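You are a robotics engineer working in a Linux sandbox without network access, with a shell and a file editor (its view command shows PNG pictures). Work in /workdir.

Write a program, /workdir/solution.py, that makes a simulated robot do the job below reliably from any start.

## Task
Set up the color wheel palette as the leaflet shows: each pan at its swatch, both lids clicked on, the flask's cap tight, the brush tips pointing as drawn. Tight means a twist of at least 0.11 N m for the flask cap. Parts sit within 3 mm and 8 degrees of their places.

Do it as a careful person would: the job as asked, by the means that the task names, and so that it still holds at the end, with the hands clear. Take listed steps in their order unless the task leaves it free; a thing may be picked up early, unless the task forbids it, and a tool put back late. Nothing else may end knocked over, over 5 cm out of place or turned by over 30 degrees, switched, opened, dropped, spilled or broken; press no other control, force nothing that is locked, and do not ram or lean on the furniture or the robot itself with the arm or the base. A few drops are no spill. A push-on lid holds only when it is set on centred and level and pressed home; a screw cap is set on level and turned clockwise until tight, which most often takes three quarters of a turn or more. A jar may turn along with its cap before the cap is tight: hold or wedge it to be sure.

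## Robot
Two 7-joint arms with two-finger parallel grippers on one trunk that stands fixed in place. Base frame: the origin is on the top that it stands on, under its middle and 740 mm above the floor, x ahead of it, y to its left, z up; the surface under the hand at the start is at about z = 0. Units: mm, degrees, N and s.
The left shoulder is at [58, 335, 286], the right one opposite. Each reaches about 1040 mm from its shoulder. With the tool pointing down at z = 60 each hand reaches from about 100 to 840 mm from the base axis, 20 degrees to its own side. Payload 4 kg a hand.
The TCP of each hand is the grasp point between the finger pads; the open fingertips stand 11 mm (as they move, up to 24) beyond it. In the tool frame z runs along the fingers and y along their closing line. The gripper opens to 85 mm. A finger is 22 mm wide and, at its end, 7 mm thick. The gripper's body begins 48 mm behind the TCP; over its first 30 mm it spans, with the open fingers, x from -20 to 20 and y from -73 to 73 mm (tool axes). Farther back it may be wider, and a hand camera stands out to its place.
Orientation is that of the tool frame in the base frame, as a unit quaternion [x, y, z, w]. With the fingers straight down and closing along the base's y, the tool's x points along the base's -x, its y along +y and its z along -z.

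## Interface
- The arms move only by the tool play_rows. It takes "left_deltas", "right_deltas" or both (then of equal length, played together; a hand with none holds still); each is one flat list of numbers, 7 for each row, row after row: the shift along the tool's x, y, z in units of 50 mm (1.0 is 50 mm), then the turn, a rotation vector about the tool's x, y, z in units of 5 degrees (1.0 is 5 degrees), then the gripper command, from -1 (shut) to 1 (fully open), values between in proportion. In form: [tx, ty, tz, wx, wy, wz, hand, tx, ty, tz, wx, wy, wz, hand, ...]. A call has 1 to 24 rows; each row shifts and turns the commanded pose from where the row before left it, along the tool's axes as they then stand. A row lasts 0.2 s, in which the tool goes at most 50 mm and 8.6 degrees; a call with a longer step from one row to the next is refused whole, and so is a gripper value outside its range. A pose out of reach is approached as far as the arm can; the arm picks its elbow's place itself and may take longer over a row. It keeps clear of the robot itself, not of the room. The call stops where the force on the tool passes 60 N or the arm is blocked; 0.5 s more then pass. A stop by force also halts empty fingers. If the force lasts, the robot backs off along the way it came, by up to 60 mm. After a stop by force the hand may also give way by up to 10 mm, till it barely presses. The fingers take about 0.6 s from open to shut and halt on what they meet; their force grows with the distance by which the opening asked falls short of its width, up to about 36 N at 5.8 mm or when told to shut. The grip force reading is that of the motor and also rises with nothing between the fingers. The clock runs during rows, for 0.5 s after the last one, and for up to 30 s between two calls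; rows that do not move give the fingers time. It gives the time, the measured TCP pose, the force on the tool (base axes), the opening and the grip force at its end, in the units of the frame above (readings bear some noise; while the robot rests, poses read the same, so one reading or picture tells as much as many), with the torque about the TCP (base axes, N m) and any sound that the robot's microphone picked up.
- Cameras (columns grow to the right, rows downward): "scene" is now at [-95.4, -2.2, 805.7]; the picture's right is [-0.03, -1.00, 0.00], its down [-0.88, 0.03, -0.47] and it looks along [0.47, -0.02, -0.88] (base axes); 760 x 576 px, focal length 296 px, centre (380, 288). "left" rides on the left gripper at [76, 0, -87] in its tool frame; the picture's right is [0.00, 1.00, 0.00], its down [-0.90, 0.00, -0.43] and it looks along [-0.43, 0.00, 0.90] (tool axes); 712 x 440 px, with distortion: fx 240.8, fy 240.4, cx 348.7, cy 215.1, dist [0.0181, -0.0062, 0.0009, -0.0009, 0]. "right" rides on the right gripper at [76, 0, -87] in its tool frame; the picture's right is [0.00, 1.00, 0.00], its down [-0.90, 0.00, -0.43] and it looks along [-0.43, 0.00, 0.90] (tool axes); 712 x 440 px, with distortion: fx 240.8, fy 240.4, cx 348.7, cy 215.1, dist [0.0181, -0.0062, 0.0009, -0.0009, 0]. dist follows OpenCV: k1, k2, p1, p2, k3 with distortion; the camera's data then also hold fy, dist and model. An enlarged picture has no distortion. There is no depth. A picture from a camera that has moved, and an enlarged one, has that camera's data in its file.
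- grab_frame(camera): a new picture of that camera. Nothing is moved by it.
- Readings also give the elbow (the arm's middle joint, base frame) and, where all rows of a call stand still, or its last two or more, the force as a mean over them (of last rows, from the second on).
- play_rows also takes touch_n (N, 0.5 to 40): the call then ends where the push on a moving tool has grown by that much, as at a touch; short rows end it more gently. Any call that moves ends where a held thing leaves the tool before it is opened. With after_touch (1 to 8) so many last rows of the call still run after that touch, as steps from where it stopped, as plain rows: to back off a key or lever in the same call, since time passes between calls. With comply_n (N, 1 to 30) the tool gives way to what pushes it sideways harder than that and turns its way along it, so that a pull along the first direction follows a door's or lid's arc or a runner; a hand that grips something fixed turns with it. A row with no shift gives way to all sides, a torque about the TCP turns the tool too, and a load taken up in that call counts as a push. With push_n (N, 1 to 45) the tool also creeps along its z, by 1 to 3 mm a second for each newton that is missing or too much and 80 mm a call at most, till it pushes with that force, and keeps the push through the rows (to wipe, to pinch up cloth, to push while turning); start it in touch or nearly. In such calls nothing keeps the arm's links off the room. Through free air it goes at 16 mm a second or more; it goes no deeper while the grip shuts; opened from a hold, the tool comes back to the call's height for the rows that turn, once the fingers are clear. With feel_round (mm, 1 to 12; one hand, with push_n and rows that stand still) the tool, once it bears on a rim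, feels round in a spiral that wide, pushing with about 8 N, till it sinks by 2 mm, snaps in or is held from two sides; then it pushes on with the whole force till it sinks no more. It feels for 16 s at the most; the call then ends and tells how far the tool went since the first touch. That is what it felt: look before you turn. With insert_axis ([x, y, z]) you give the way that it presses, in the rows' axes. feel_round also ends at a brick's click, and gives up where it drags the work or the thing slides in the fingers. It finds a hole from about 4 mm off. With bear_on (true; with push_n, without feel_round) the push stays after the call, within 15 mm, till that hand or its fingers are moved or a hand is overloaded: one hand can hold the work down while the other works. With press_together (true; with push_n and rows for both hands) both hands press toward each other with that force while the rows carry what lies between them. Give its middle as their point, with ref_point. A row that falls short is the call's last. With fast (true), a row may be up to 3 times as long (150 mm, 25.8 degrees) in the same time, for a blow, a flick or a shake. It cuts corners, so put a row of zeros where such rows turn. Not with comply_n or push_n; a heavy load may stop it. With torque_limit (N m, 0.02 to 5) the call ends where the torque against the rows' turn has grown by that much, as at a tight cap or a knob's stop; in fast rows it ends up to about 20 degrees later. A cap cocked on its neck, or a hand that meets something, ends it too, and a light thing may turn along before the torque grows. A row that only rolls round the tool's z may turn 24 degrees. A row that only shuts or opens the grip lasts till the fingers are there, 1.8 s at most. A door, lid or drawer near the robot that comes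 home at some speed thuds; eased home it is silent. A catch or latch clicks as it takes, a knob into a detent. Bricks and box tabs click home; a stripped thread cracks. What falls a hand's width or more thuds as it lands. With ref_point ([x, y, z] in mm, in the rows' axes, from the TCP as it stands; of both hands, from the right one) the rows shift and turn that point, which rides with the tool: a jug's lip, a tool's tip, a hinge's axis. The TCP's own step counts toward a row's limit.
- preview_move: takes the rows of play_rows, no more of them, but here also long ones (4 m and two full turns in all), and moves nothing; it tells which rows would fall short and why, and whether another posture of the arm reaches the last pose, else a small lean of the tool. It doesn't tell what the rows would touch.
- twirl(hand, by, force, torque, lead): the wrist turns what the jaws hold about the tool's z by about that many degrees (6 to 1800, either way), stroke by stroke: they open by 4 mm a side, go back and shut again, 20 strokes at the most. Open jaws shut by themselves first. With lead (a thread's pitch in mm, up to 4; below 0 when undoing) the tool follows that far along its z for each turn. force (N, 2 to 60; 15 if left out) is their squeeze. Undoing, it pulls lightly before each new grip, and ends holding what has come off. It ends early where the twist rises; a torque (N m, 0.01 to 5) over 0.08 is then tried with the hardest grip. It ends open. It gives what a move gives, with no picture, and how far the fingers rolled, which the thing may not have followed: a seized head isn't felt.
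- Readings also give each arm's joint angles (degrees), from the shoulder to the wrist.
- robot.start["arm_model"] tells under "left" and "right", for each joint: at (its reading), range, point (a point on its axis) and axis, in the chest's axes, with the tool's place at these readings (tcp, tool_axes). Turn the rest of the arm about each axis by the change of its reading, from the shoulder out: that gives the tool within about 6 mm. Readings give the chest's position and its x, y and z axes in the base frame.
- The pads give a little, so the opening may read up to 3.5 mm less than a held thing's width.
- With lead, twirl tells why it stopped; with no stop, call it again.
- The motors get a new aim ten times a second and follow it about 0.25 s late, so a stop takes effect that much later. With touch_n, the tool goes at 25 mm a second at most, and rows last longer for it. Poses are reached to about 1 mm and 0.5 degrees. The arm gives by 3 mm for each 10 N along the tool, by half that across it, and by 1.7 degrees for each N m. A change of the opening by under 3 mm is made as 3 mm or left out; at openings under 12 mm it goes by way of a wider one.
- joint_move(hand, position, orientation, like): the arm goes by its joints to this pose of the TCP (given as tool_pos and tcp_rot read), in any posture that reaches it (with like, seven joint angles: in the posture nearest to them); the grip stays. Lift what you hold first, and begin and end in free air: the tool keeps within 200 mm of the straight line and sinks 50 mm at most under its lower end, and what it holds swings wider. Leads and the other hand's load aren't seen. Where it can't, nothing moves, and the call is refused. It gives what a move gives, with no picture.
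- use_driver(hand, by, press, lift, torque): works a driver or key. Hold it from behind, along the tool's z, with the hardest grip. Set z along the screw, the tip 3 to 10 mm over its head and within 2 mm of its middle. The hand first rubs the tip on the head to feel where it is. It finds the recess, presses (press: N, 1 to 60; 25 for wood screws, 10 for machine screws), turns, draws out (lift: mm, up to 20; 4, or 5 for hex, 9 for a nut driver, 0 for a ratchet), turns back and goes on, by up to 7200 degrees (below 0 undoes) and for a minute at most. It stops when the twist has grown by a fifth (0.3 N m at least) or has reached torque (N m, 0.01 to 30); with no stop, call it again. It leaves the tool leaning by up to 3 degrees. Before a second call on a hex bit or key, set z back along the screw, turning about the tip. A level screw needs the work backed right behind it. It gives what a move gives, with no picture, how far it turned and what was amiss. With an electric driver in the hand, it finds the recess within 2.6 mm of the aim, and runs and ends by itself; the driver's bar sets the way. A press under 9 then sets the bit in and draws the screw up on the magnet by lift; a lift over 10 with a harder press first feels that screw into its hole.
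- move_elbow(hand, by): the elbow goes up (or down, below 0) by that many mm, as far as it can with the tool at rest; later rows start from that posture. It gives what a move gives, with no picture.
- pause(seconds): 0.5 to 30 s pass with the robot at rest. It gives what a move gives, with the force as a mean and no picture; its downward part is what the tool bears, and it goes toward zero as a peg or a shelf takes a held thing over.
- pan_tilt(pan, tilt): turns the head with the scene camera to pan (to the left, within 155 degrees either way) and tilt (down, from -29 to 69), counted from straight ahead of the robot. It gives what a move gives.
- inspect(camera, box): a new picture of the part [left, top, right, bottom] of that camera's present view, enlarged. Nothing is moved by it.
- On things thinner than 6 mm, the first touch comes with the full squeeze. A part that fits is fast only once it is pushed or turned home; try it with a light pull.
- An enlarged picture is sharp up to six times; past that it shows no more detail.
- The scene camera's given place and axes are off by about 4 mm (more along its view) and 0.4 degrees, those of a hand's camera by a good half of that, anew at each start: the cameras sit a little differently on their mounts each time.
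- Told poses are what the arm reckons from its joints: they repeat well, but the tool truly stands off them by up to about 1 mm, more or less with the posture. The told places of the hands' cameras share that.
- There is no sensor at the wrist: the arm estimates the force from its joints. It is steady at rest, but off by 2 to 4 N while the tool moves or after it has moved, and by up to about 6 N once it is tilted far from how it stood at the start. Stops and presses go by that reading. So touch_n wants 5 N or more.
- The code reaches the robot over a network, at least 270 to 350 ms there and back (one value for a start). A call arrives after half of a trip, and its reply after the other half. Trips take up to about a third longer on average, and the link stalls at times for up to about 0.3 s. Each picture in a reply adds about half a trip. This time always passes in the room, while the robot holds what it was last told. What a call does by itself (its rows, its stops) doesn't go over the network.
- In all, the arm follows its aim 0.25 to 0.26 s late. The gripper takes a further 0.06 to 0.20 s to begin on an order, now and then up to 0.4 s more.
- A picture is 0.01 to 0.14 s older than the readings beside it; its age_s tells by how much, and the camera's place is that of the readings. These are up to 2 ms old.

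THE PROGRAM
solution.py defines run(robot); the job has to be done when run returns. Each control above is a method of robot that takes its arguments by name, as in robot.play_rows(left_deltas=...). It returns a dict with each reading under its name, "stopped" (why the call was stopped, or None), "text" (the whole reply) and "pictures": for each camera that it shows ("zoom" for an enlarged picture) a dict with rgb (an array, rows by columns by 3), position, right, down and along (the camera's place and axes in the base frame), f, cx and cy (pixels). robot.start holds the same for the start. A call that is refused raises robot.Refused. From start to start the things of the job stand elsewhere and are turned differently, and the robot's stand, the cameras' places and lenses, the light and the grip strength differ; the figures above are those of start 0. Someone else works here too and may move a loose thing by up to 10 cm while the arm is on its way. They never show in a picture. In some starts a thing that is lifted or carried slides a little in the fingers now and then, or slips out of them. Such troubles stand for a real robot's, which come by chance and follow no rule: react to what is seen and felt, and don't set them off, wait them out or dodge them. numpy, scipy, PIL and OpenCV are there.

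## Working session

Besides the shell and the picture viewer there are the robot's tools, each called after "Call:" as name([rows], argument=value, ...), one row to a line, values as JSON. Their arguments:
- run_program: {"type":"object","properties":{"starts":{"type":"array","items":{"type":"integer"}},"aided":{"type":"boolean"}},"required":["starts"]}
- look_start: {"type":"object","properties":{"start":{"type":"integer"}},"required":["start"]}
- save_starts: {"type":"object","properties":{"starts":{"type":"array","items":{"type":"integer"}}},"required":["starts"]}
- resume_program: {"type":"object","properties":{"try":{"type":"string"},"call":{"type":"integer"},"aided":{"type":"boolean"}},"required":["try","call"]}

Start 0 reads:
clock: 0.0
left_tool_pos: [523.4, 251.7, 285.5]
left_tcp_rot: [-0.001, 1.0, 0.0, 0.0]
left_contact_force: [0.0, 0.0, 0.0]
left_moment: [0.0, 0.0, 0.0]
left_width: 85.2
left_grasp_force: 0.1
left_joint angles: [-18.2, 29.8, -45.8, 80.0, 21.3, 78.9, 152.2]
left_elbow: [253.0, 401.0, 653.3]
right_tool_pos: [434.9, -150.3, 251.0]
right_tcp_rot: [-0.001, 1.0, 0.0, 0.002]
right_contact_force: [0.0, 0.0, 0.0]
right_moment: [0.0, 0.0, 0.0]
right_width: 85.2
right_grasp_force: 0.1
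right_joint angles: [-2.3, 22.0, -38.7, 95.2, 14.8, 67.7, 140.1]
right_elbow: [214.1, -342.9, 677.1]
chest position: [-0.1, 0.1, 285.9]
chest axes: [[1.0, 0.0004, 0.0], [-0.0004, 1.0, 0.0], [0.0, 0.0, 1.0]]
head pan, tilt: [-1.9, 62.2]
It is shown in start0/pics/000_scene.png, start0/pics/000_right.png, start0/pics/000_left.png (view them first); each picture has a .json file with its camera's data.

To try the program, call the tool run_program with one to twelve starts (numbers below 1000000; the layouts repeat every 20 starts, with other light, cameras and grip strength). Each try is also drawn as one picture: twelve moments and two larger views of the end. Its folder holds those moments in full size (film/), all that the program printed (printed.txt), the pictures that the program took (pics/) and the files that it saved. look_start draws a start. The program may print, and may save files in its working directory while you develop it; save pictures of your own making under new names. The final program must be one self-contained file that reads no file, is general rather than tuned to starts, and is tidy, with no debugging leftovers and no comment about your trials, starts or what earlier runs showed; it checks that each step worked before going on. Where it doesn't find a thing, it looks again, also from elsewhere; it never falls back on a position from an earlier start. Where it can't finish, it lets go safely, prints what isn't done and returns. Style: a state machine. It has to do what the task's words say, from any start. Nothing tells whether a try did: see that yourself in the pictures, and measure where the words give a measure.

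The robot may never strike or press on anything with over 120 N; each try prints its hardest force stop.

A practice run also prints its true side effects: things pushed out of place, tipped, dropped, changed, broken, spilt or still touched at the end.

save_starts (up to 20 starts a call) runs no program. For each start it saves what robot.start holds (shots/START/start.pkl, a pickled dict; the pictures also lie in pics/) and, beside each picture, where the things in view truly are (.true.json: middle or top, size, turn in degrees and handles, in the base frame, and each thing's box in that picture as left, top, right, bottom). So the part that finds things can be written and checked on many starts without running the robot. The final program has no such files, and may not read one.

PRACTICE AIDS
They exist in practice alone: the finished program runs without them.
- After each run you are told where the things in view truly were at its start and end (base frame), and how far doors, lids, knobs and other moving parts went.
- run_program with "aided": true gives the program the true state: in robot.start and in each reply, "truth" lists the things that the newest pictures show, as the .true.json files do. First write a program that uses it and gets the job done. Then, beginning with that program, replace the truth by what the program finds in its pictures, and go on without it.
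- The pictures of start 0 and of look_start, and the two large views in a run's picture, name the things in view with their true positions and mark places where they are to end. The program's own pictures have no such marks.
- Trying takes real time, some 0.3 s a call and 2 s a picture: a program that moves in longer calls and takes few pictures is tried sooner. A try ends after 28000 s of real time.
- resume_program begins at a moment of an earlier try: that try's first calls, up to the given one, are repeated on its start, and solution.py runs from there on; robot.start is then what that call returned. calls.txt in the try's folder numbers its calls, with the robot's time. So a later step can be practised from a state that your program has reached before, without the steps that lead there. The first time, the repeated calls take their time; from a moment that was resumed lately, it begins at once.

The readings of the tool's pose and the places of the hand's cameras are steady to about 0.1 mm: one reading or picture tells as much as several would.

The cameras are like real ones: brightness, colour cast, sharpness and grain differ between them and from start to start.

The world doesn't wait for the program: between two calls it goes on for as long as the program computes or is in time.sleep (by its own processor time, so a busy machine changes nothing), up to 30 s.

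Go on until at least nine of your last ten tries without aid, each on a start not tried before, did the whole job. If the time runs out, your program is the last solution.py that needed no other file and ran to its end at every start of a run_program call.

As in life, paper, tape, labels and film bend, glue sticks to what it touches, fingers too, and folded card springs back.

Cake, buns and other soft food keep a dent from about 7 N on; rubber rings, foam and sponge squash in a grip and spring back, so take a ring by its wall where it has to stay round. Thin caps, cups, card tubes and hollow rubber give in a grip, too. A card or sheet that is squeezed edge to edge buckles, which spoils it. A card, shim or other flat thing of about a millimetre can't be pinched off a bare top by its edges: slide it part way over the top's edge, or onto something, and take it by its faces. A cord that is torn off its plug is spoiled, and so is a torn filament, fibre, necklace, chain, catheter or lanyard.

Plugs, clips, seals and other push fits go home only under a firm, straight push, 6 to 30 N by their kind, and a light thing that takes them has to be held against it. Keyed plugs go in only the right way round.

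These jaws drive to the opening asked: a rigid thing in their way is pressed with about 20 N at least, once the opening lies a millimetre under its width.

```bash
cd /workdir; ls -laR . | head -50; cat start0/pics/*.json; nproc; free -g; python3 -V
```

```text
.:
total 16
drwxr-xr-x  4 agent agent 4096 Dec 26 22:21 .
drwxr-xr-x 22 root  root  4096 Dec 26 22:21 ..
drwxr-xr-x  2 agent agent 4096 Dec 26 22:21 pics
drwxr-xr-x  3 agent agent 4096 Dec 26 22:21 start0

./pics:
total 8
drwxr-xr-x 2 agent agent 4096 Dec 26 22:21 .
drwxr-xr-x 4 agent agent 4096 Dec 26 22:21 ..

./start0:
total 12
drwxr-xr-x 3 agent agent 4096 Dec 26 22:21 .
drwxr-xr-x 4 agent agent 4096 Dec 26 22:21 ..
drwxr-xr-x 2 agent agent 4096 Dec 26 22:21 pics

./start0/pics:
total 1372
drwxr-xr-x 2 agent agent   4096 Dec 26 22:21 .
drwxr-xr-x 3 agent agent   4096 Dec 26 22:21 ..
-rw-r--r-- 1 agent agent    268 Jan  1  1970 000_left.json
-rw-r--r-- 1 agent agent 381742 Jan  1  1970 000_left.png
-rw-r--r-- 1 agent agent    272 Jan  1  1970 000_right.json
-rw-r--r-- 1 agent agent 422535 Jan  1  1970 000_right.png
-rw-r--r-- 1 agent agent    194 Jan  1  1970 000_scene.json
-rw-r--r-- 1 agent agent 572479 Jan  1  1970 000_scene.png
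{"position": [448.0, 252.1, 372.9], "right": [-0.0013, 1.0, 0.0], "down": [0.9022, 0.0012, 0.4313], "along": [0.4313, 0.0006, -0.9022], "f": 240.8, "cx": 348.7, "cy": 215.1, "fy": 240.4, "dist": [0.0181, -0.0062, 0.0009, -0.0009, 0], "model": "radial", "age_s": 0.092}{"position": [358.9, -150.2, 337.3], "right": [-0.0013, 1.0, 0.0012], "down": [0.9011, 0.0007, 0.4334], "along": [0.4334, 0.0016, -0.9011], "f": 240.8, "cx": 348.7, "cy": 215.1, "fy": 240.4, "dist": [0.0181, -0.0062, 0.0009, -0.0009, 0], "model": "radial", "age_s": 0.091}{"position": [-95.4, -2.2, 805.7], "right": [-0.0329, -0.9995, 0.0], "down": [-0.8843, 0.0291, -0.466], "along": [0.4657, -0.0153, -0.8848], "f": 296.2, "cx": 380.0, "cy": 288.0, "age_s": 0.079}2
               total        used        free      shared  buff/cache   available
Mem:               3           0           3           0           0           3
Swap:              0           0           0
Python 3.13.15
```

View /workdir/start0/pics/000_scene.png

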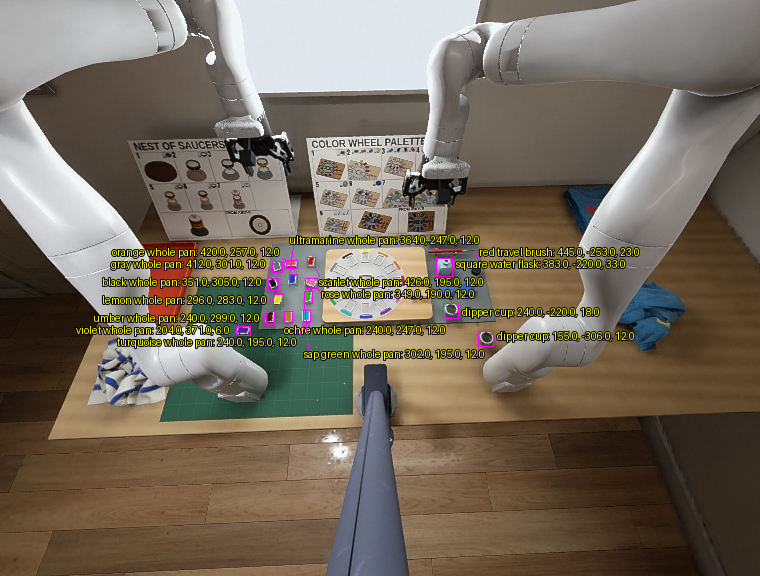

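View /workdir/start0/pics/000_right.png

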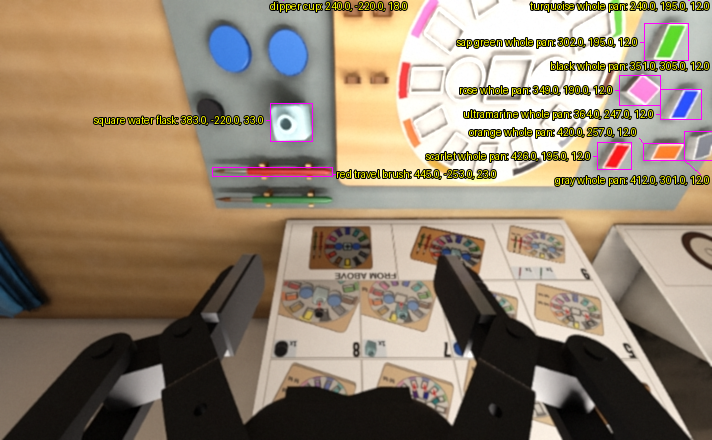

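View /workdir/start0/pics/000_left.png

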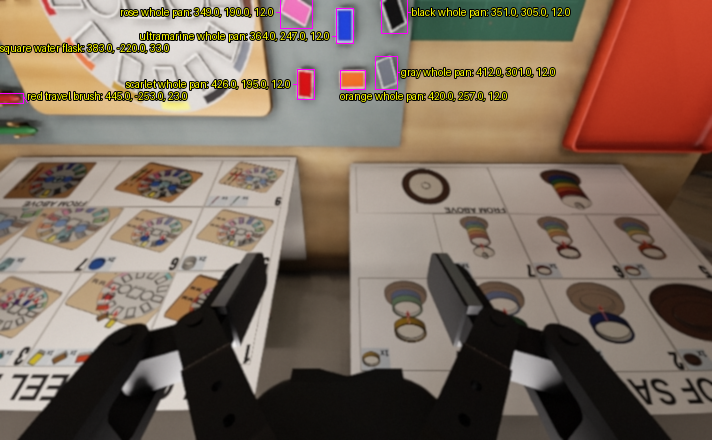

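Call:
save_starts(starts=[0,1,2,3,4,5,6,7,8,9,10,11,12,13,14,15,16,17,18,19])

```text
shots/0: start.pkl, pics/000_scene.true.json, pics/000_right.true.json, pics/000_left.true.json
shots/1: start.pkl, pics/000_scene.true.json, pics/000_right.true.json, pics/000_left.true.json
shots/2: start.pkl, pics/000_scene.true.json, pics/000_right.true.json, pics/000_left.true.json
shots/3: start.pkl, pics/000_scene.true.json, pics/000_right.true.json, pics/000_left.true.json
shots/4: start.pkl, pics/000_scene.true.json, pics/000_right.true.json, pics/000_left.true.json
shots/5: start.pkl, pics/000_scene.true.json, pics/000_right.true.json, pics/000_left.true.json
shots/6: start.pkl, pics/000_scene.true.json, pics/000_right.true.json, pics/000_left.true.json
shots/7: start.pkl, pics/000_scene.true.json, pics/000_right.true.json, pics/000_left.true.json
shots/8: start.pkl, pics/000_scene.true.json, pics/000_right.true.json, pics/000_left.true.json
shots/9: start.pkl, pics/000_scene.true.json, pics/000_right.true.json, pics/000_left.true.json
shots/10: start.pkl, pics/000_scene.true.json, pics/000_right.true.json, pics/000_left.true.json
shots/11: start.pkl, pics/000_scene.true.json, pics/000_right.true.json, pics/000_left.true.json
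shots/12: start.pkl, pics/000_scene.true.json, pics/000_right.true.json, pics/000_left.true.json
shots/13: start.pkl, pics/000_scene.true.json, pics/000_right.true.json, pics/000_left.true.json
shots/14: start.pkl, pics/000_scene.true.json, pics/000_right.true.json, pics/000_left.true.json
shots/15: start.pkl, pics/000_scene.true.json, pics/000_right.true.json, pics/000_left.true.json
shots/16: start.pkl, pics/000_scene.true.json, pics/000_right.true.json, pics/000_left.true.json
shots/17: start.pkl, pics/000_scene.true.json, pics/000_right.true.json, pics/000_left.true.json
shots/18: start.pkl, pics/000_scene.true.json, pics/000_right.true.json, pics/000_left.true.json
shots/19: start.pkl, pics/000_scene.true.json, pics/000_right.true.json, pics/000_left.true.json
```

```bash
cd /workdir; ls -R shots | head -40; pip list 2>/dev/null
```

```text
shots:
0
1
10
11
12
13
14
15
16
17
18
19
2
3
4
5
6
7
8
9

shots/0:
pics
start.pkl

shots/0/pics:
000_left.json
000_left.png
000_left.true.json
000_right.json
000_right.png
000_right.true.json
000_scene.json
000_scene.png
000_scene.true.json

shots/1:
pics
start.pkl
```

```bash
cd /workdir; python3 -c "
import json,pickle
for c in ['scene','left','right']:
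    d=json.load(open(f'shots/0/pics/000_{c}.true.json'))
    print(c,type(d))
    if isinstance(d,dict):
        for k,v in d.items():
            if isinstance(v,list):
                print(k)
                for t in v: print('  ',t)
            else: print(k,v)
    else:
        for t in d: print('  ',t)
s=pickle.load(open('shots/0/start.pkl','rb'))
for k,v in s.items():
    if k!='pictures': print(k,repr(v))
for k,v in s['pictures'].items(): print(k,{a:(b if a!='rgb' else b.shape) for a,b in v.items()})
import cv2,scipy,numpy,PIL
print(cv2.__version__,scipy.__version__,numpy.__version__,PIL.__version__)
"
```

```text
scene <class 'dict'>
time_s 0.0
things
   {'name': 'lemon whole pan', 'centre': [296.0, 283.0, 12.0], 'size': [32.0, 20.0, 11.0], 'yaw': 175.0, 'tilt': 0, 'foot_top_z': [6.0, 17.0], 'box': [273, 294, 283, 305]}
   {'name': 'ochre whole pan', 'centre': [240.0, 247.0, 12.0], 'size': [32.0, 20.0, 11.0], 'yaw': 3.0, 'tilt': 0, 'foot_top_z': [6.0, 17.0], 'box': [284, 311, 292, 323]}
   {'name': 'orange whole pan', 'centre': [420.0, 257.0, 12.0], 'size': [32.0, 20.0, 11.0], 'yaw': 91.0, 'tilt': 0, 'foot_top_z': [6.0, 17.0], 'box': [286, 260, 297, 268]}
   {'name': 'scarlet whole pan', 'centre': [426.0, 195.0, 12.0], 'size': [32.0, 20.0, 11.0], 'yaw': -6.0, 'tilt': 0, 'foot_top_z': [6.0, 17.0], 'box': [307, 257, 315, 267]}
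   {'name': 'rose whole pan', 'centre': [349.0, 190.0, 12.0], 'size': [32.0, 20.0, 11.0], 'yaw': -116.0, 'tilt': 0, 'foot_top_z': [6.0, 17.0], 'box': [305, 278, 317, 288]}
   {'name': 'violet whole pan', 'centre': [204.0, 371.0, 6.0], 'size': [32.0, 20.0, 11.0], 'yaw': -98.0, 'tilt': 0, 'foot_top_z': [0.0, 11.0], 'box': [236, 326, 250, 335]}
   {'name': 'ultramarine whole pan', 'centre': [364.0, 247.0, 12.0], 'size': [32.0, 20.0, 11.0], 'yaw': 0.0, 'tilt': 0, 'foot_top_z': [6.0, 17.0], 'box': [289, 274, 297, 285]}
   {'name': 'turquoise whole pan', 'centre': [240.0, 195.0, 12.0], 'size': [32.0, 20.0, 11.0], 'yaw': 5.0, 'tilt': 0, 'foot_top_z': [6.0, 17.0], 'box': [303, 310, 310, 322]}
   {'name': 'sap green whole pan', 'centre': [302.0, 195.0, 12.0], 'size': [32.0, 20.0, 11.0], 'yaw': 0.0, 'tilt': 0, 'foot_top_z': [6.0, 17.0], 'box': [304, 291, 312, 303]}
   {'name': 'umber whole pan', 'centre': [240.0, 299.0, 12.0], 'size': [32.0, 20.0, 11.0], 'yaw': 4.0, 'tilt': 0, 'foot_top_z': [6.0, 17.0], 'box': [266, 311, 274, 324]}
   {'name': 'gray whole pan', 'centre': [412.0, 301.0, 12.0], 'size': [32.0, 20.0, 11.0], 'yaw': -159.0, 'tilt': 0, 'foot_top_z': [6.0, 17.0], 'box': [272, 261, 282, 272]}
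   {'name': 'black whole pan', 'centre': [351.0, 305.0, 12.0], 'size': [32.0, 20.0, 11.0], 'yaw': -153.0, 'tilt': 0, 'foot_top_z': [6.0, 17.0], 'box': [268, 278, 278, 290]}
   {'name': 'dipper cup', 'centre': [240.0, -220.0, 18.0], 'size': [36.0, 36.0, 24.0], 'yaw': -90.0, 'tilt': 0, 'foot_top_z': [6.0, 30.0], 'box': [443, 303, 458, 318]}
   {'name': 'dipper cup', 'centre': [155.0, -306.0, 12.0], 'size': [36.0, 36.0, 24.0], 'yaw': 20.0, 'tilt': 0, 'foot_top_z': [0.0, 24.0], 'box': [478, 331, 493, 346]}
   {'name': 'square water flask', 'centre': [383.0, -220.0, 33.0], 'size': [38.0, 38.0, 53.0], 'yaw': -87.0, 'tilt': 0, 'foot_top_z': [6.0, 59.0], 'box': [436, 258, 452, 276]}
   {'name': 'red travel brush', 'centre': [445.0, -253.0, 23.0], 'size': [10.0, 10.0, 157.0], 'yaw': -160.0, 'tilt': 90, 'foot_top_z': [18.0, 28.0], 'box': [427, 249, 475, 253]}
left <class 'dict'>
time_s 0.0
things
   {'name': 'lemon whole pan', 'centre': [296.0, 283.0, 12.0], 'size': [32.0, 20.0, 11.0], 'yaw': 175.0, 'tilt': 0, 'foot_top_z': [6.0, 17.0]}
   {'name': 'ochre whole pan', 'centre': [240.0, 247.0, 12.0], 'size': [32.0, 20.0, 11.0], 'yaw': 3.0, 'tilt': 0, 'foot_top_z': [6.0, 17.0]}
   {'name': 'orange whole pan', 'centre': [420.0, 257.0, 12.0], 'size': [32.0, 20.0, 11.0], 'yaw': 91.0, 'tilt': 0, 'foot_top_z': [6.0, 17.0], 'box': [340, 70, 365, 89]}
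   {'name': 'scarlet whole pan', 'centre': [426.0, 195.0, 12.0], 'size': [32.0, 20.0, 11.0], 'yaw': -6.0, 'tilt': 0, 'foot_top_z': [6.0, 17.0], 'box': [297, 69, 314, 99]}
   {'name': 'rose whole pan', 'centre': [349.0, 190.0, 12.0], 'size': [32.0, 20.0, 11.0], 'yaw': -116.0, 'tilt': 0, 'foot_top_z': [6.0, 17.0], 'box': [280, -8, 312, 28]}
   {'name': 'violet whole pan', 'centre': [204.0, 371.0, 6.0], 'size': [32.0, 20.0, 11.0], 'yaw': -98.0, 'tilt': 0, 'foot_top_z': [0.0, 11.0]}
   {'name': 'ultramarine whole pan', 'centre': [364.0, 247.0, 12.0], 'size': [32.0, 20.0, 11.0], 'yaw': 0.0, 'tilt': 0, 'foot_top_z': [6.0, 17.0], 'box': [336, 8, 353, 43]}
   {'name': 'turquoise whole pan', 'centre': [240.0, 195.0, 12.0], 'size': [32.0, 20.0, 11.0], 'yaw': 5.0, 'tilt': 0, 'foot_top_z': [6.0, 17.0]}
   {'name': 'sap green whole pan', 'centre': [302.0, 195.0, 12.0], 'size': [32.0, 20.0, 11.0], 'yaw': 0.0, 'tilt': 0, 'foot_top_z': [6.0, 17.0]}
   {'name': 'umber whole pan', 'centre': [240.0, 299.0, 12.0], 'size': [32.0, 20.0, 11.0], 'yaw': 4.0, 'tilt': 0, 'foot_top_z': [6.0, 17.0]}
   {'name': 'gray whole pan', 'centre': [412.0, 301.0, 12.0], 'size': [32.0, 20.0, 11.0], 'yaw': -159.0, 'tilt': 0, 'foot_top_z': [6.0, 17.0], 'box': [375, 56, 397, 89]}
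   {'name': 'black whole pan', 'centre': [351.0, 305.0, 12.0], 'size': [32.0, 20.0, 11.0], 'yaw': -153.0, 'tilt': 0, 'foot_top_z': [6.0, 17.0], 'box': [381, -8, 407, 33]}
   {'name': 'dipper cup', 'centre': [240.0, -220.0, 18.0], 'size': [36.0, 36.0, 24.0], 'yaw': -90.0, 'tilt': 0, 'foot_top_z': [6.0, 30.0]}
   {'name': 'dipper cup', 'centre': [155.0, -306.0, 12.0], 'size': [36.0, 36.0, 24.0], 'yaw': 20.0, 'tilt': 0, 'foot_top_z': [0.0, 24.0]}
   {'name': 'square water flask', 'centre': [383.0, -220.0, 33.0], 'size': [38.0, 38.0, 53.0], 'yaw': -87.0, 'tilt': 0, 'foot_top_z': [6.0, 59.0], 'box': [-24, 25, -3, 62]}
   {'name': 'red travel brush', 'centre': [445.0, -253.0, 23.0], 'size': [10.0, 10.0, 157.0], 'yaw': -160.0, 'tilt': 90, 'foot_top_z': [18.0, 28.0], 'box': [-26, 93, 23, 103]}
right <class 'dict'>
time_s 0.0
things
   {'name': 'lemon whole pan', 'centre': [296.0, 283.0, 12.0], 'size': [32.0, 20.0, 11.0], 'yaw': 175.0, 'tilt': 0, 'foot_top_z': [6.0, 17.0]}
   {'name': 'ochre whole pan', 'centre': [240.0, 247.0, 12.0], 'size': [32.0, 20.0, 11.0], 'yaw': 3.0, 'tilt': 0, 'foot_top_z': [6.0, 17.0]}
   {'name': 'orange whole pan', 'centre': [420.0, 257.0, 12.0], 'size': [32.0, 20.0, 11.0], 'yaw': 91.0, 'tilt': 0, 'foot_top_z': [6.0, 17.0], 'box': [643, 143, 684, 160]}
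   {'name': 'scarlet whole pan', 'centre': [426.0, 195.0, 12.0], 'size': [32.0, 20.0, 11.0], 'yaw': -6.0, 'tilt': 0, 'foot_top_z': [6.0, 17.0], 'box': [597, 142, 631, 169]}
   {'name': 'rose whole pan', 'centre': [349.0, 190.0, 12.0], 'size': [32.0, 20.0, 11.0], 'yaw': -116.0, 'tilt': 0, 'foot_top_z': [6.0, 17.0], 'box': [619, 75, 660, 105]}
   {'name': 'violet whole pan', 'centre': [204.0, 371.0, 6.0], 'size': [32.0, 20.0, 11.0], 'yaw': -98.0, 'tilt': 0, 'foot_top_z': [0.0, 11.0]}
   {'name': 'ultramarine whole pan', 'centre': [364.0, 247.0, 12.0], 'size': [32.0, 20.0, 11.0], 'yaw': 0.0, 'tilt': 0, 'foot_top_z': [6.0, 17.0], 'box': [660, 89, 701, 119]}
   {'name': 'turquoise whole pan', 'centre': [240.0, 195.0, 12.0], 'size': [32.0, 20.0, 11.0], 'yaw': 5.0, 'tilt': 0, 'foot_top_z': [6.0, 17.0], 'box': [674, -14, 704, -7]}
   {'name': 'sap green whole pan', 'centre': [302.0, 195.0, 12.0], 'size': [32.0, 20.0, 11.0], 'yaw': 0.0, 'tilt': 0, 'foot_top_z': [6.0, 17.0], 'box': [644, 23, 688, 60]}
   {'name': 'umber whole pan', 'centre': [240.0, 299.0, 12.0], 'size': [32.0, 20.0, 11.0], 'yaw': 4.0, 'tilt': 0, 'foot_top_z': [6.0, 17.0]}
   {'name': 'gray whole pan', 'centre': [412.0, 301.0, 12.0], 'size': [32.0, 20.0, 11.0], 'yaw': -159.0, 'tilt': 0, 'foot_top_z': [6.0, 17.0], 'box': [684, 131, 716, 160]}
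   {'name': 'black whole pan', 'centre': [351.0, 305.0, 12.0], 'size': [32.0, 20.0, 11.0], 'yaw': -153.0, 'tilt': 0, 'foot_top_z': [6.0, 17.0], 'box': [716, 85, 720, 110]}
   {'name': 'dipper cup', 'centre': [240.0, -220.0, 18.0], 'size': [36.0, 36.0, 24.0], 'yaw': -90.0, 'tilt': 0, 'foot_top_z': [6.0, 30.0], 'box': [270, -17, 296, -9]}
   {'name': 'dipper cup', 'centre': [155.0, -306.0, 12.0], 'size': [36.0, 36.0, 24.0], 'yaw': 20.0, 'tilt': 0, 'foot_top_z': [0.0, 24.0]}
   {'name': 'square water flask', 'centre': [383.0, -220.0, 33.0], 'size': [38.0, 38.0, 53.0], 'yaw': -87.0, 'tilt': 0, 'foot_top_z': [6.0, 59.0], 'box': [270, 103, 312, 141]}
   {'name': 'red travel brush', 'centre': [445.0, -253.0, 23.0], 'size': [10.0, 10.0, 157.0], 'yaw': -160.0, 'tilt': 90, 'foot_top_z': [18.0, 28.0], 'box': [212, 167, 332, 176]}
stopped None
text 'clock: 0.0\nleft_tool_pos: [523.4, 251.7, 285.5]\nleft_tcp_rot: [-0.001, 1.0, 0.0, 0.0]\nleft_contact_force: [0.0, 0.0, 0.0]\nleft_moment: [0.0, 0.0, 0.0]\nleft_width: 85.2\nleft_grasp_force: 0.1\nleft_joint angles: [-18.2, 29.8, -45.8, 80.0, 21.3, 78.9, 152.2]\nleft_elbow: [253.0, 401.0, 653.3]\nright_tool_pos: [434.9, -150.3, 251.0]\nright_tcp_rot: [-0.001, 1.0, 0.0, 0.002]\nright_contact_force: [0.0, 0.0, 0.0]\nright_moment: [0.0, 0.0, 0.0]\nright_width: 85.2\nright_grasp_force: 0.1\nright_joint angles: [-2.3, 22.0, -38.7, 95.2, 14.8, 67.7, 140.1]\nright_elbow: [214.1, -342.9, 677.1]\nchest position: [-0.1, 0.1, 285.9]\nchest axes: [[1.0, 0.0004, 0.0], [-0.0004, 1.0, 0.0], [0.0, 0.0, 1.0]]\nhead pan, tilt: [-1.9, 62.2]'
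clock 0.0
left_tool_pos [523.4, 251.7, 285.5]
left_tcp_rot [-0.001, 1.0, 0.0, 0.0]
left_contact_force [0.0, 0.0, 0.0]
left_moment [0.0, 0.0, 0.0]
left_width 85.2
left_grasp_force 0.1
left_joint angles [-18.2, 29.8, -45.8, 80.0, 21.3, 78.9, 152.2]
left_elbow [253.0, 401.0, 653.3]
right_tool_pos [434.9, -150.3, 251.0]
right_tcp_rot [-0.001, 1.0, 0.0, 0.002]
right_contact_force [0.0, 0.0, 0.0]
right_moment [0.0, 0.0, 0.0]
right_width 85.2
right_grasp_force 0.1
right_joint angles [-2.3, 22.0, -38.7, 95.2, 14.8, 67.7, 140.1]
right_elbow [214.1, -342.9, 677.1]
chest position [-0.1, 0.1, 285.9]
chest axes [[1.0, 0.0004, 0.0], [-0.0004, 1.0, 0.0], [0.0, 0.0, 1.0]]
head pan, tilt [-1.9, 62.2]
arm_model {'left': {'at': [-18.19, 29.83, -45.76, 80.01, 21.28, 78.93, 152.18], 'range': [[-175.0, 175.0], [-126.0, 126.0], [-175.0, 175.0], [2.0, 145.0], [-175.0, 175.0], [-117.0, 117.0], [-175.0, 175.0]], 'point': [[60.0, 330.0, -128.3], [58.3, 335.1, 0.0], [155.7, 373.8, 182.5], [252.8, 401.0, 367.3], [431.4, 300.3, 329.7], [523.3, 251.7, 309.4], [523.4, 251.4, 142.0]], 'axis': [[0.0, 0.0, -1.0], [-0.3122, 0.95, 0.0], [0.4725, 0.1553, 0.8675], [0.3726, 0.8569, -0.3563], [0.8685, -0.4573, -0.1914], [0.4658, 0.8849, -0.0002], [0.0006, -0.0005, -1.0]], 'slides': [False, False, False, False, False, False, False], 'tcp': [523.4, 251.4, -0.1], 'tool_axes': [[-1.0, -0.001, -0.0006], [-0.001, 1.0, -0.0005], [0.0006, -0.0005, -1.0]]}, 'right': {'at': [-2.31, 22.05, -38.67, 95.22, 14.75, 67.74, 140.12], 'range': [[-175.0, 175.0], [-126.0, 126.0], [-175.0, 175.0], [2.0, 145.0], [-175.0, 175.0], [-117.0, 117.0], [-175.0, 175.0]], 'point': [[60.0, -330.0, -128.3], [59.8, -335.4, 0.0], [138.4, -344.9, 195.0], [213.9, -343.0, 391.5], [358.6, -214.0, 314.6], [433.8, -151.0, 274.8], [434.2, -150.7, 107.3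]], 'axis': [[0.0, 0.0, 1.0], [0.0403, 0.9992, 0.0], [-0.3751, 0.0151, -0.9269], [-0.5472, 0.8034, 0.2345], [-0.711, -0.5941, 0.3762], [-0.6417, 0.767, -0.0015], [-0.0032, -0.0007, 1.0]], 'slides': [False, False, False, False, False, False, False], 'tcp': [434.6, -150.6, -34.7], 'tool_axes': [[-1.0, -0.0007, -0.0032], [-0.0007, 1.0, 0.0007], [0.0032, 0.0007, -1.0]]}}
scene {'position': array([-95.4,  -2.2, 805.7]), 'right': array([-0.0329, -0.9995,  0.    ]), 'down': array([-0.8843,  0.0291, -0.466 ]), 'along': array([ 0.4657, -0.0153, -0.8848]), 'f': 296.2, 'cx': 380.0, 'cy': 288.0, 'age_s': 0.079, 'rgb': (576, 760, 3)}
right {'position': array([ 358.9, -150.2,  337.3]), 'right': array([-0.0013,  1.    ,  0.0012]), 'down': array([9.011e-01, 7.000e-04, 4.334e-01]), 'along': array([ 0.4334,  0.0016, -0.9011]), 'f': 240.8, 'cx': 348.7, 'cy': 215.1, 'fy': 240.4, 'dist': array([ 0.0181, -0.0062,  0.0009, -0.0009,  0.    ]), 'model': 'radial', 'age_s': 0.091, 'rgb': (440, 712, 3)}
left {'position': array([448. , 252.1, 372.9]), 'right': array([-0.0013,  1.    ,  0.    ]), 'down': array([0.9022, 0.0012, 0.4313]), 'along': array([ 4.313e-01,  6.000e-04, -9.022e-01]), 'f': 240.8, 'cx': 348.7, 'cy': 215.1, 'fy': 240.4, 'dist': array([ 0.0181, -0.0062,  0.0009, -0.0009,  0.    ]), 'model': 'radial', 'age_s': 0.092, 'rgb': (440, 712, 3)}
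4.12.0 1.16.1 2.3.5 12.3.0
```

```bash
cd /workdir; mkdir -p v; python3 -c "
import json,pickle,cv2,numpy as np
for g in range(5):
    ims=[]
    for s in range(4*g,4*g+4):
        im=cv2.imread(f'shots/{s}/pics/000_scene.png')
        cv2.putText(im,str(s),(10,40),0,1.2,(0,0,255),2)
        ims.append(im)
    cv2.imwrite(f'v/scenes{g}.png',np.vstack([np.hstack(ims[:2]),np.hstack(ims[2:])]))
for s in range(20):
    d=json.load(open(f'shots/{s}/pics/000_scene.true.json'))
    print('==',s)
    print('; '.join(f\"{t['name'].replace(' whole pan','')} {[int(x) for x in t['centre']]} {int(t['yaw'])}\"+(f' sz{t[\"size\"]}' if 'pan' not in t['name'] or t['size']!=[32,20,11] else '')+(f' T{t[\"tilt\"]}' if t['tilt'] else '') for t in d['things']))
"
```

```text
== 0
lemon [296, 283, 12] 175; ochre [240, 247, 12] 3; orange [420, 257, 12] 91; scarlet [426, 195, 12] -6; rose [349, 190, 12] -116; violet [204, 371, 6] -98; ultramarine [364, 247, 12] 0; turquoise [240, 195, 12] 5; sap green [302, 195, 12] 0; umber [240, 299, 12] 4; gray [412, 301, 12] -159; black [351, 305, 12] -153; dipper cup [240, -220, 18] -90 sz[36.0, 36.0, 24.0]; dipper cup [155, -306, 12] 20 sz[36.0, 36.0, 24.0]; square water flask [383, -220, 33] -87 sz[38.0, 38.0, 53.0]; red travel brush [445, -253, 23] -160 sz[10.0, 10.0, 157.0] T90
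== 1
lemon [252, 347, 12] 4; ochre [190, 347, 12] 3; orange [376, 347, 12] -3; scarlet [376, 295, 12] -6; rose [314, 295, 12] 0; violet [257, 439, 9] -26 T15; ultramarine [314, 347, 12] 0; turquoise [190, 295, 12] 5; sap green [252, 295, 12] 0; umber [193, 433, 11] -54 T19; gray [376, 399, 12] 1; black [314, 399, 12] 2; dipper cup [299, -292, 12] 69 sz[36.0, 36.0, 24.0]; dipper cup [59, -176, 12] -143 sz[36.0, 36.0, 24.0]; square water flask [333, -120, 33] -87 sz[38.0, 38.0, 53.0]; red travel brush [395, -153, 23] -160 sz[10.0, 10.0, 157.0] T90
== 2
lemon [315, 294, 12] -16; ochre [240, 297, 12] 3; orange [426, 297, 12] -3; scarlet [426, 245, 12] -6; rose [364, 245, 12] 0; violet [278, 422, 6] 163; ultramarine [364, 297, 12] 0; turquoise [240, 245, 12] 5; sap green [302, 245, 12] 0; umber [217, 386, 10] -46 T16; gray [444, 356, 12] -172; black [354, 355, 12] -167; dipper cup [115, -161, 12] 63 sz[36.0, 36.0, 24.0]; dipper cup [110, -252, 12] 102 sz[36.0, 36.0, 24.0]; square water flask [383, -170, 33] -87 sz[38.0, 38.0, 53.0]; red travel brush [445, -203, 23] -156 sz[10.0, 10.0, 157.0] T90
== 3
lemon [250, 317, 12] 159; ochre [190, 297, 12] 3; orange [407, 302, 12] 17; scarlet [389, 248, 12] -32; rose [314, 245, 12] 0; violet [260, 388, 10] 40 T15; ultramarine [314, 297, 12] 0; turquoise [190, 245, 12] 5; sap green [252, 245, 12] 0; umber [190, 349, 12] 4; gray [376, 349, 12] 1; black [314, 349, 12] 2; dipper cup [97, -167, 12] -128 sz[36.0, 36.0, 24.0]; dipper cup [95, -245, 12] 176 sz[36.0, 36.0, 24.0]; square water flask [333, -170, 33] -87 sz[38.0, 38.0, 53.0]; red travel brush [395, -203, 23] -160 sz[10.0, 10.0, 157.0] T90
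== 4
lemon [302, 247, 12] 4; ochre [240, 247, 12] 3; orange [426, 247, 12] -3; scarlet [426, 195, 12] -6; rose [364, 195, 12] 0; violet [313, 299, 12] -177; ultramarine [379, 248, 12] -55; turquoise [240, 195, 12] 5; sap green [302, 195, 12] 0; umber [255, 337, 9] 178 T27; gray [426, 299, 12] 1; black [377, 298, 12] -64; dipper cup [240, -220, 18] -90 sz[36.0, 36.0, 24.0]; dipper cup [201, -279, 17] 67 sz[36.0, 36.0, 24.0] T17; square water flask [383, -220, 33] -87 sz[38.0, 38.0, 53.0]; red travel brush [445, -253, 23] -161 sz[10.0, 10.0, 157.0] T90
== 5
lemon [278, 157, 12] 78; ochre [210, 160, 12] -172; orange [426, 147, 12] -3; scarlet [418, 78, 12] 103; rose [375, 88, 12] 117; violet [283, 269, 6] 85; ultramarine [364, 147, 12] 0; turquoise [240, 95, 12] 5; sap green [302, 95, 12] 0; umber [173, 220, 6] 150; gray [426, 199, 12] 1; black [364, 199, 12] 2; dipper cup [201, -321, 17] -55 sz[36.0, 36.0, 24.0] T18; square water flask [383, -320, 33] -87 sz[38.0, 38.0, 53.0]; red travel brush [445, -353, 23] -155 sz[10.0, 10.0, 157.0] T90; green travel brush [485, -356, 23] -95 sz[10.0, 10.0, 163.0] T90
== 6
lemon [302, 297, 12] 4; ochre [205, 334, 11] 169 T22; orange [426, 297, 12] -3; scarlet [417, 228, 12] 174; rose [364, 245, 12] 0; violet [302, 349, 12] -6; ultramarine [364, 297, 12] 0; turquoise [240, 245, 12] 5; sap green [302, 245, 12] 0; umber [228, 416, 6] 93; gray [441, 349, 12] -69; black [364, 349, 12] 2; dipper cup [290, -344, 12] -174 sz[36.0, 36.0, 24.0]; dipper cup [103, -237, 12] -110 sz[36.0, 36.0, 24.0]; square water flask [383, -170, 33] -87 sz[38.0, 38.0, 53.0]; red travel brush [445, -203, 23] -157 sz[10.0, 10.0, 157.0] T90
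== 7
lemon [302, 347, 12] 4; ochre [240, 347, 12] 3; orange [426, 347, 12] -3; scarlet [445, 280, 12] 121; rose [373, 300, 12] 57; violet [281, 440, 9] 115 T13; ultramarine [364, 347, 12] 0; turquoise [240, 295, 12] 5; sap green [302, 295, 12] 0; gray [426, 399, 12] 1; black [364, 399, 12] 2; dipper cup [90, -125, 12] -145 sz[36.0, 36.0, 24.0]; dipper cup [100, -204, 12] 63 sz[36.0, 36.0, 24.0]; square water flask [383, -120, 33] -87 sz[38.0, 38.0, 53.0]; red travel brush [445, -153, 23] -155 sz[10.0, 10.0, 157.0] T90; green travel brush [485, -156, 23] -95 sz[10.0, 10.0, 163.0] T90
== 8
lemon [302, 147, 12] 4; ochre [235, 168, 12] -175; orange [412, 161, 12] 20; scarlet [426, 95, 12] -6; rose [364, 95, 12] 0; violet [328, 273, 6] -109; ultramarine [364, 147, 12] 0; turquoise [240, 95, 12] 5; sap green [302, 95, 12] 0; umber [232, 289, 6] 47; gray [426, 199, 12] 1; black [364, 199, 12] 2; dipper cup [181, -313, 12] -48 sz[36.0, 36.0, 24.0]; square water flask [383, -320, 33] -87 sz[38.0, 38.0, 53.0]; red travel brush [445, -353, 23] -155 sz[10.0, 10.0, 157.0] T90; green travel brush [485, -356, 23] -95 sz[10.0, 10.0, 163.0] T90
== 9
lemon [302, 347, 12] 4; ochre [204, 346, 11] 57 T21; orange [426, 347, 12] -3; scarlet [426, 295, 12] -6; rose [364, 295, 12] 0; violet [302, 399, 12] -6; ultramarine [364, 347, 12] 0; turquoise [240, 295, 12] 5; sap green [302, 295, 12] 0; umber [233, 422, 12] -5; gray [426, 399, 12] 1; black [364, 399, 12] 2; dipper cup [140, -131, 12] -153 sz[36.0, 36.0, 24.0]; dipper cup [117, -202, 12] -147 sz[36.0, 36.0, 24.0]; square water flask [383, -120, 33] -87 sz[38.0, 38.0, 53.0]; red travel brush [445, -153, 23] -162 sz[10.0, 10.0, 157.0] T90
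== 10
lemon [252, 197, 12] 4; ochre [190, 197, 12] 3; orange [376, 197, 12] -3; scarlet [376, 145, 12] -6; rose [327, 123, 12] 10; violet [243, 329, 6] -64; ultramarine [314, 197, 12] 0; turquoise [190, 145, 12] 5; sap green [252, 145, 12] 0; umber [168, 286, 10] 119 T16; gray [376, 249, 12] 1; black [314, 249, 12] 2; dipper cup [208, -282, 18] -21 sz[36.0, 36.0, 24.0]; square water flask [348, -254, 33] -174 sz[38.0, 38.0, 53.0]; red travel brush [395, -303, 23] -157 sz[10.0, 10.0, 157.0] T90; green travel brush [435, -306, 23] -95 sz[10.0, 10.0, 163.0] T90
== 11
lemon [302, 347, 12] 4; ochre [240, 347, 12] 3; orange [450, 336, 12] -141; scarlet [418, 287, 12] 108; rose [364, 295, 12] 0; violet [315, 424, 12] 17; ultramarine [364, 347, 12] 0; turquoise [240, 295, 12] 5; sap green [302, 295, 12] 0; umber [255, 440, 9] 133 T13; gray [426, 399, 12] 1; black [364, 399, 12] 2; dipper cup [298, -289, 12] -85 sz[36.0, 36.0, 24.0]; dipper cup [158, -223, 12] 118 sz[36.0, 36.0, 24.0]; square water flask [398, -120, 33] 168 sz[38.0, 38.0, 53.0]; red travel brush [445, -153, 23] -159 sz[10.0, 10.0, 157.0] T90
== 12
lemon [302, 247, 12] 4; ochre [240, 247, 12] 3; orange [426, 247, 12] -3; scarlet [426, 195, 12] -6; rose [364, 180, 12] 0; violet [293, 310, 12] 137; ultramarine [346, 257, 12] 90; turquoise [240, 195, 12] 5; sap green [302, 195, 12] 0; umber [240, 299, 12] 4; gray [426, 299, 12] 1; black [364, 299, 12] 2; dipper cup [156, -219, 12] 145 sz[36.0, 36.0, 24.0]; dipper cup [168, -360, 12] -64 sz[36.0, 36.0, 24.0]; square water flask [383, -220, 33] -87 sz[38.0, 38.0, 53.0]; red travel brush [445, -253, 23] -163 sz[10.0, 10.0, 157.0] T90
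== 13
lemon [302, 297, 12] 4; ochre [224, 295, 12] 103; orange [426, 297, 12] -3; scarlet [426, 245, 12] -6; rose [364, 245, 12] 0; violet [197, 428, 6] -118; ultramarine [364, 297, 12] 0; turquoise [240, 245, 12] 5; sap green [302, 245, 12] 0; umber [240, 349, 12] 4; gray [426, 349, 12] 1; black [370, 357, 12] 138; dipper cup [140, -164, 12] -91 sz[36.0, 36.0, 24.0]; dipper cup [246, -297, 18] 6 sz[36.0, 36.0, 24.0]; square water flask [383, -170, 33] -87 sz[38.0, 38.0, 53.0]; red travel brush [445, -203, 23] -158 sz[10.0, 10.0, 157.0] T90
== 14
lemon [302, 347, 12] 4; ochre [240, 347, 12] 3; orange [451, 344, 12] 113; scarlet [426, 295, 12] -6; rose [364, 295, 12] 0; violet [286, 438, 10] -117 T14; ultramarine [364, 347, 12] 0; turquoise [240, 295, 12] 5; sap green [314, 299, 12] -148; umber [220, 390, 12] 16; gray [458, 405, 12] 96; black [364, 399, 12] 2; dipper cup [167, -156, 12] -38 sz[36.0, 36.0, 24.0]; dipper cup [141, -265, 12] 13 sz[36.0, 36.0, 24.0]; square water flask [375, -108, 33] -64 sz[38.0, 38.0, 53.0]; red travel brush [445, -153, 23] -161 sz[10.0, 10.0, 157.0] T90
== 15
lemon [302, 347, 12] 4; ochre [240, 347, 12] 3; orange [426, 347, 12] -3; scarlet [449, 293, 12] -117; rose [364, 295, 12] 0; violet [302, 399, 12] -6; ultramarine [364, 347, 12] 0; turquoise [235, 306, 12] 35; sap green [302, 295, 12] 0; umber [240, 399, 12] 4; gray [426, 399, 12] 1; black [364, 399, 12] 2; dipper cup [278, -292, 12] 63 sz[36.0, 36.0, 24.0]; dipper cup [108, -200, 12] 87 sz[36.0, 36.0, 24.0]; square water flask [397, -117, 33] -22 sz[38.0, 38.0, 53.0]; red travel brush [445, -153, 23] -163 sz[10.0, 10.0, 157.0] T90
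== 16
lemon [302, 247, 12] 4; ochre [240, 247, 12] 3; orange [426, 247, 12] -3; scarlet [426, 195, 12] -6; rose [364, 195, 12] 0; violet [302, 299, 12] -6; ultramarine [364, 247, 12] 0; turquoise [230, 195, 12] 94; sap green [302, 195, 12] 0; umber [211, 306, 12] 26; gray [426, 299, 12] 1; black [364, 299, 12] 2; dipper cup [167, -255, 12] -108 sz[36.0, 36.0, 24.0]; dipper cup [225, -333, 18] 9 sz[36.0, 36.0, 24.0]; square water flask [383, -220, 33] -87 sz[38.0, 38.0, 53.0]; red travel brush [445, -253, 23] -163 sz[10.0, 10.0, 157.0] T90
== 17
lemon [302, 247, 12] 4; ochre [240, 247, 12] 3; orange [426, 247, 12] -3; scarlet [426, 195, 12] -6; rose [364, 195, 12] 0; violet [296, 337, 10] 142 T16; ultramarine [364, 247, 12] 0; turquoise [240, 195, 12] 5; sap green [302, 195, 12] 0; umber [125, 241, 6] -85; gray [451, 290, 12] -80; black [364, 299, 12] 2; dipper cup [212, -222, 18] -179 sz[36.0, 36.0, 24.0]; dipper cup [236, -322, 18] -87 sz[36.0, 36.0, 24.0]; square water flask [383, -220, 33] -87 sz[38.0, 38.0, 53.0]; red travel brush [445, -253, 23] -157 sz[10.0, 10.0, 157.0] T90
== 18
lemon [282, 372, 12] -99; ochre [216, 337, 12] 13; orange [426, 347, 12] -3; scarlet [451, 297, 12] 126; rose [364, 295, 12] 0; violet [316, 525, 6] 135; ultramarine [364, 347, 12] 0; turquoise [240, 295, 12] 5; sap green [302, 295, 12] 0; umber [227, 389, 12] -32; gray [426, 399, 12] 1; black [364, 399, 12] 2; dipper cup [240, -120, 18] -90 sz[36.0, 36.0, 24.0]; dipper cup [157, -182, 12] 179 sz[36.0, 36.0, 24.0]; square water flask [383, -120, 33] -87 sz[38.0, 38.0, 53.0]; red travel brush [445, -153, 23] -160 sz[10.0, 10.0, 157.0] T90
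== 19
lemon [302, 347, 12] 4; ochre [254, 338, 12] 95; orange [426, 358, 12] -149; scarlet [426, 295, 12] -6; rose [364, 295, 12] 0; violet [321, 415, 12] 87; ultramarine [364, 347, 12] 0; turquoise [218, 317, 12] -93; sap green [302, 295, 12] 0; umber [252, 422, 12] 87; gray [426, 399, 12] 1; black [364, 399, 12] 2; dipper cup [125, -131, 12] 97 sz[36.0, 36.0, 24.0]; dipper cup [208, -258, 16] -153 sz[36.0, 36.0, 24.0] T15; square water flask [383, -120, 33] -87 sz[38.0, 38.0, 53.0]; red travel brush [445, -153, 23] -163 sz[10.0, 10.0, 157.0] T90
```

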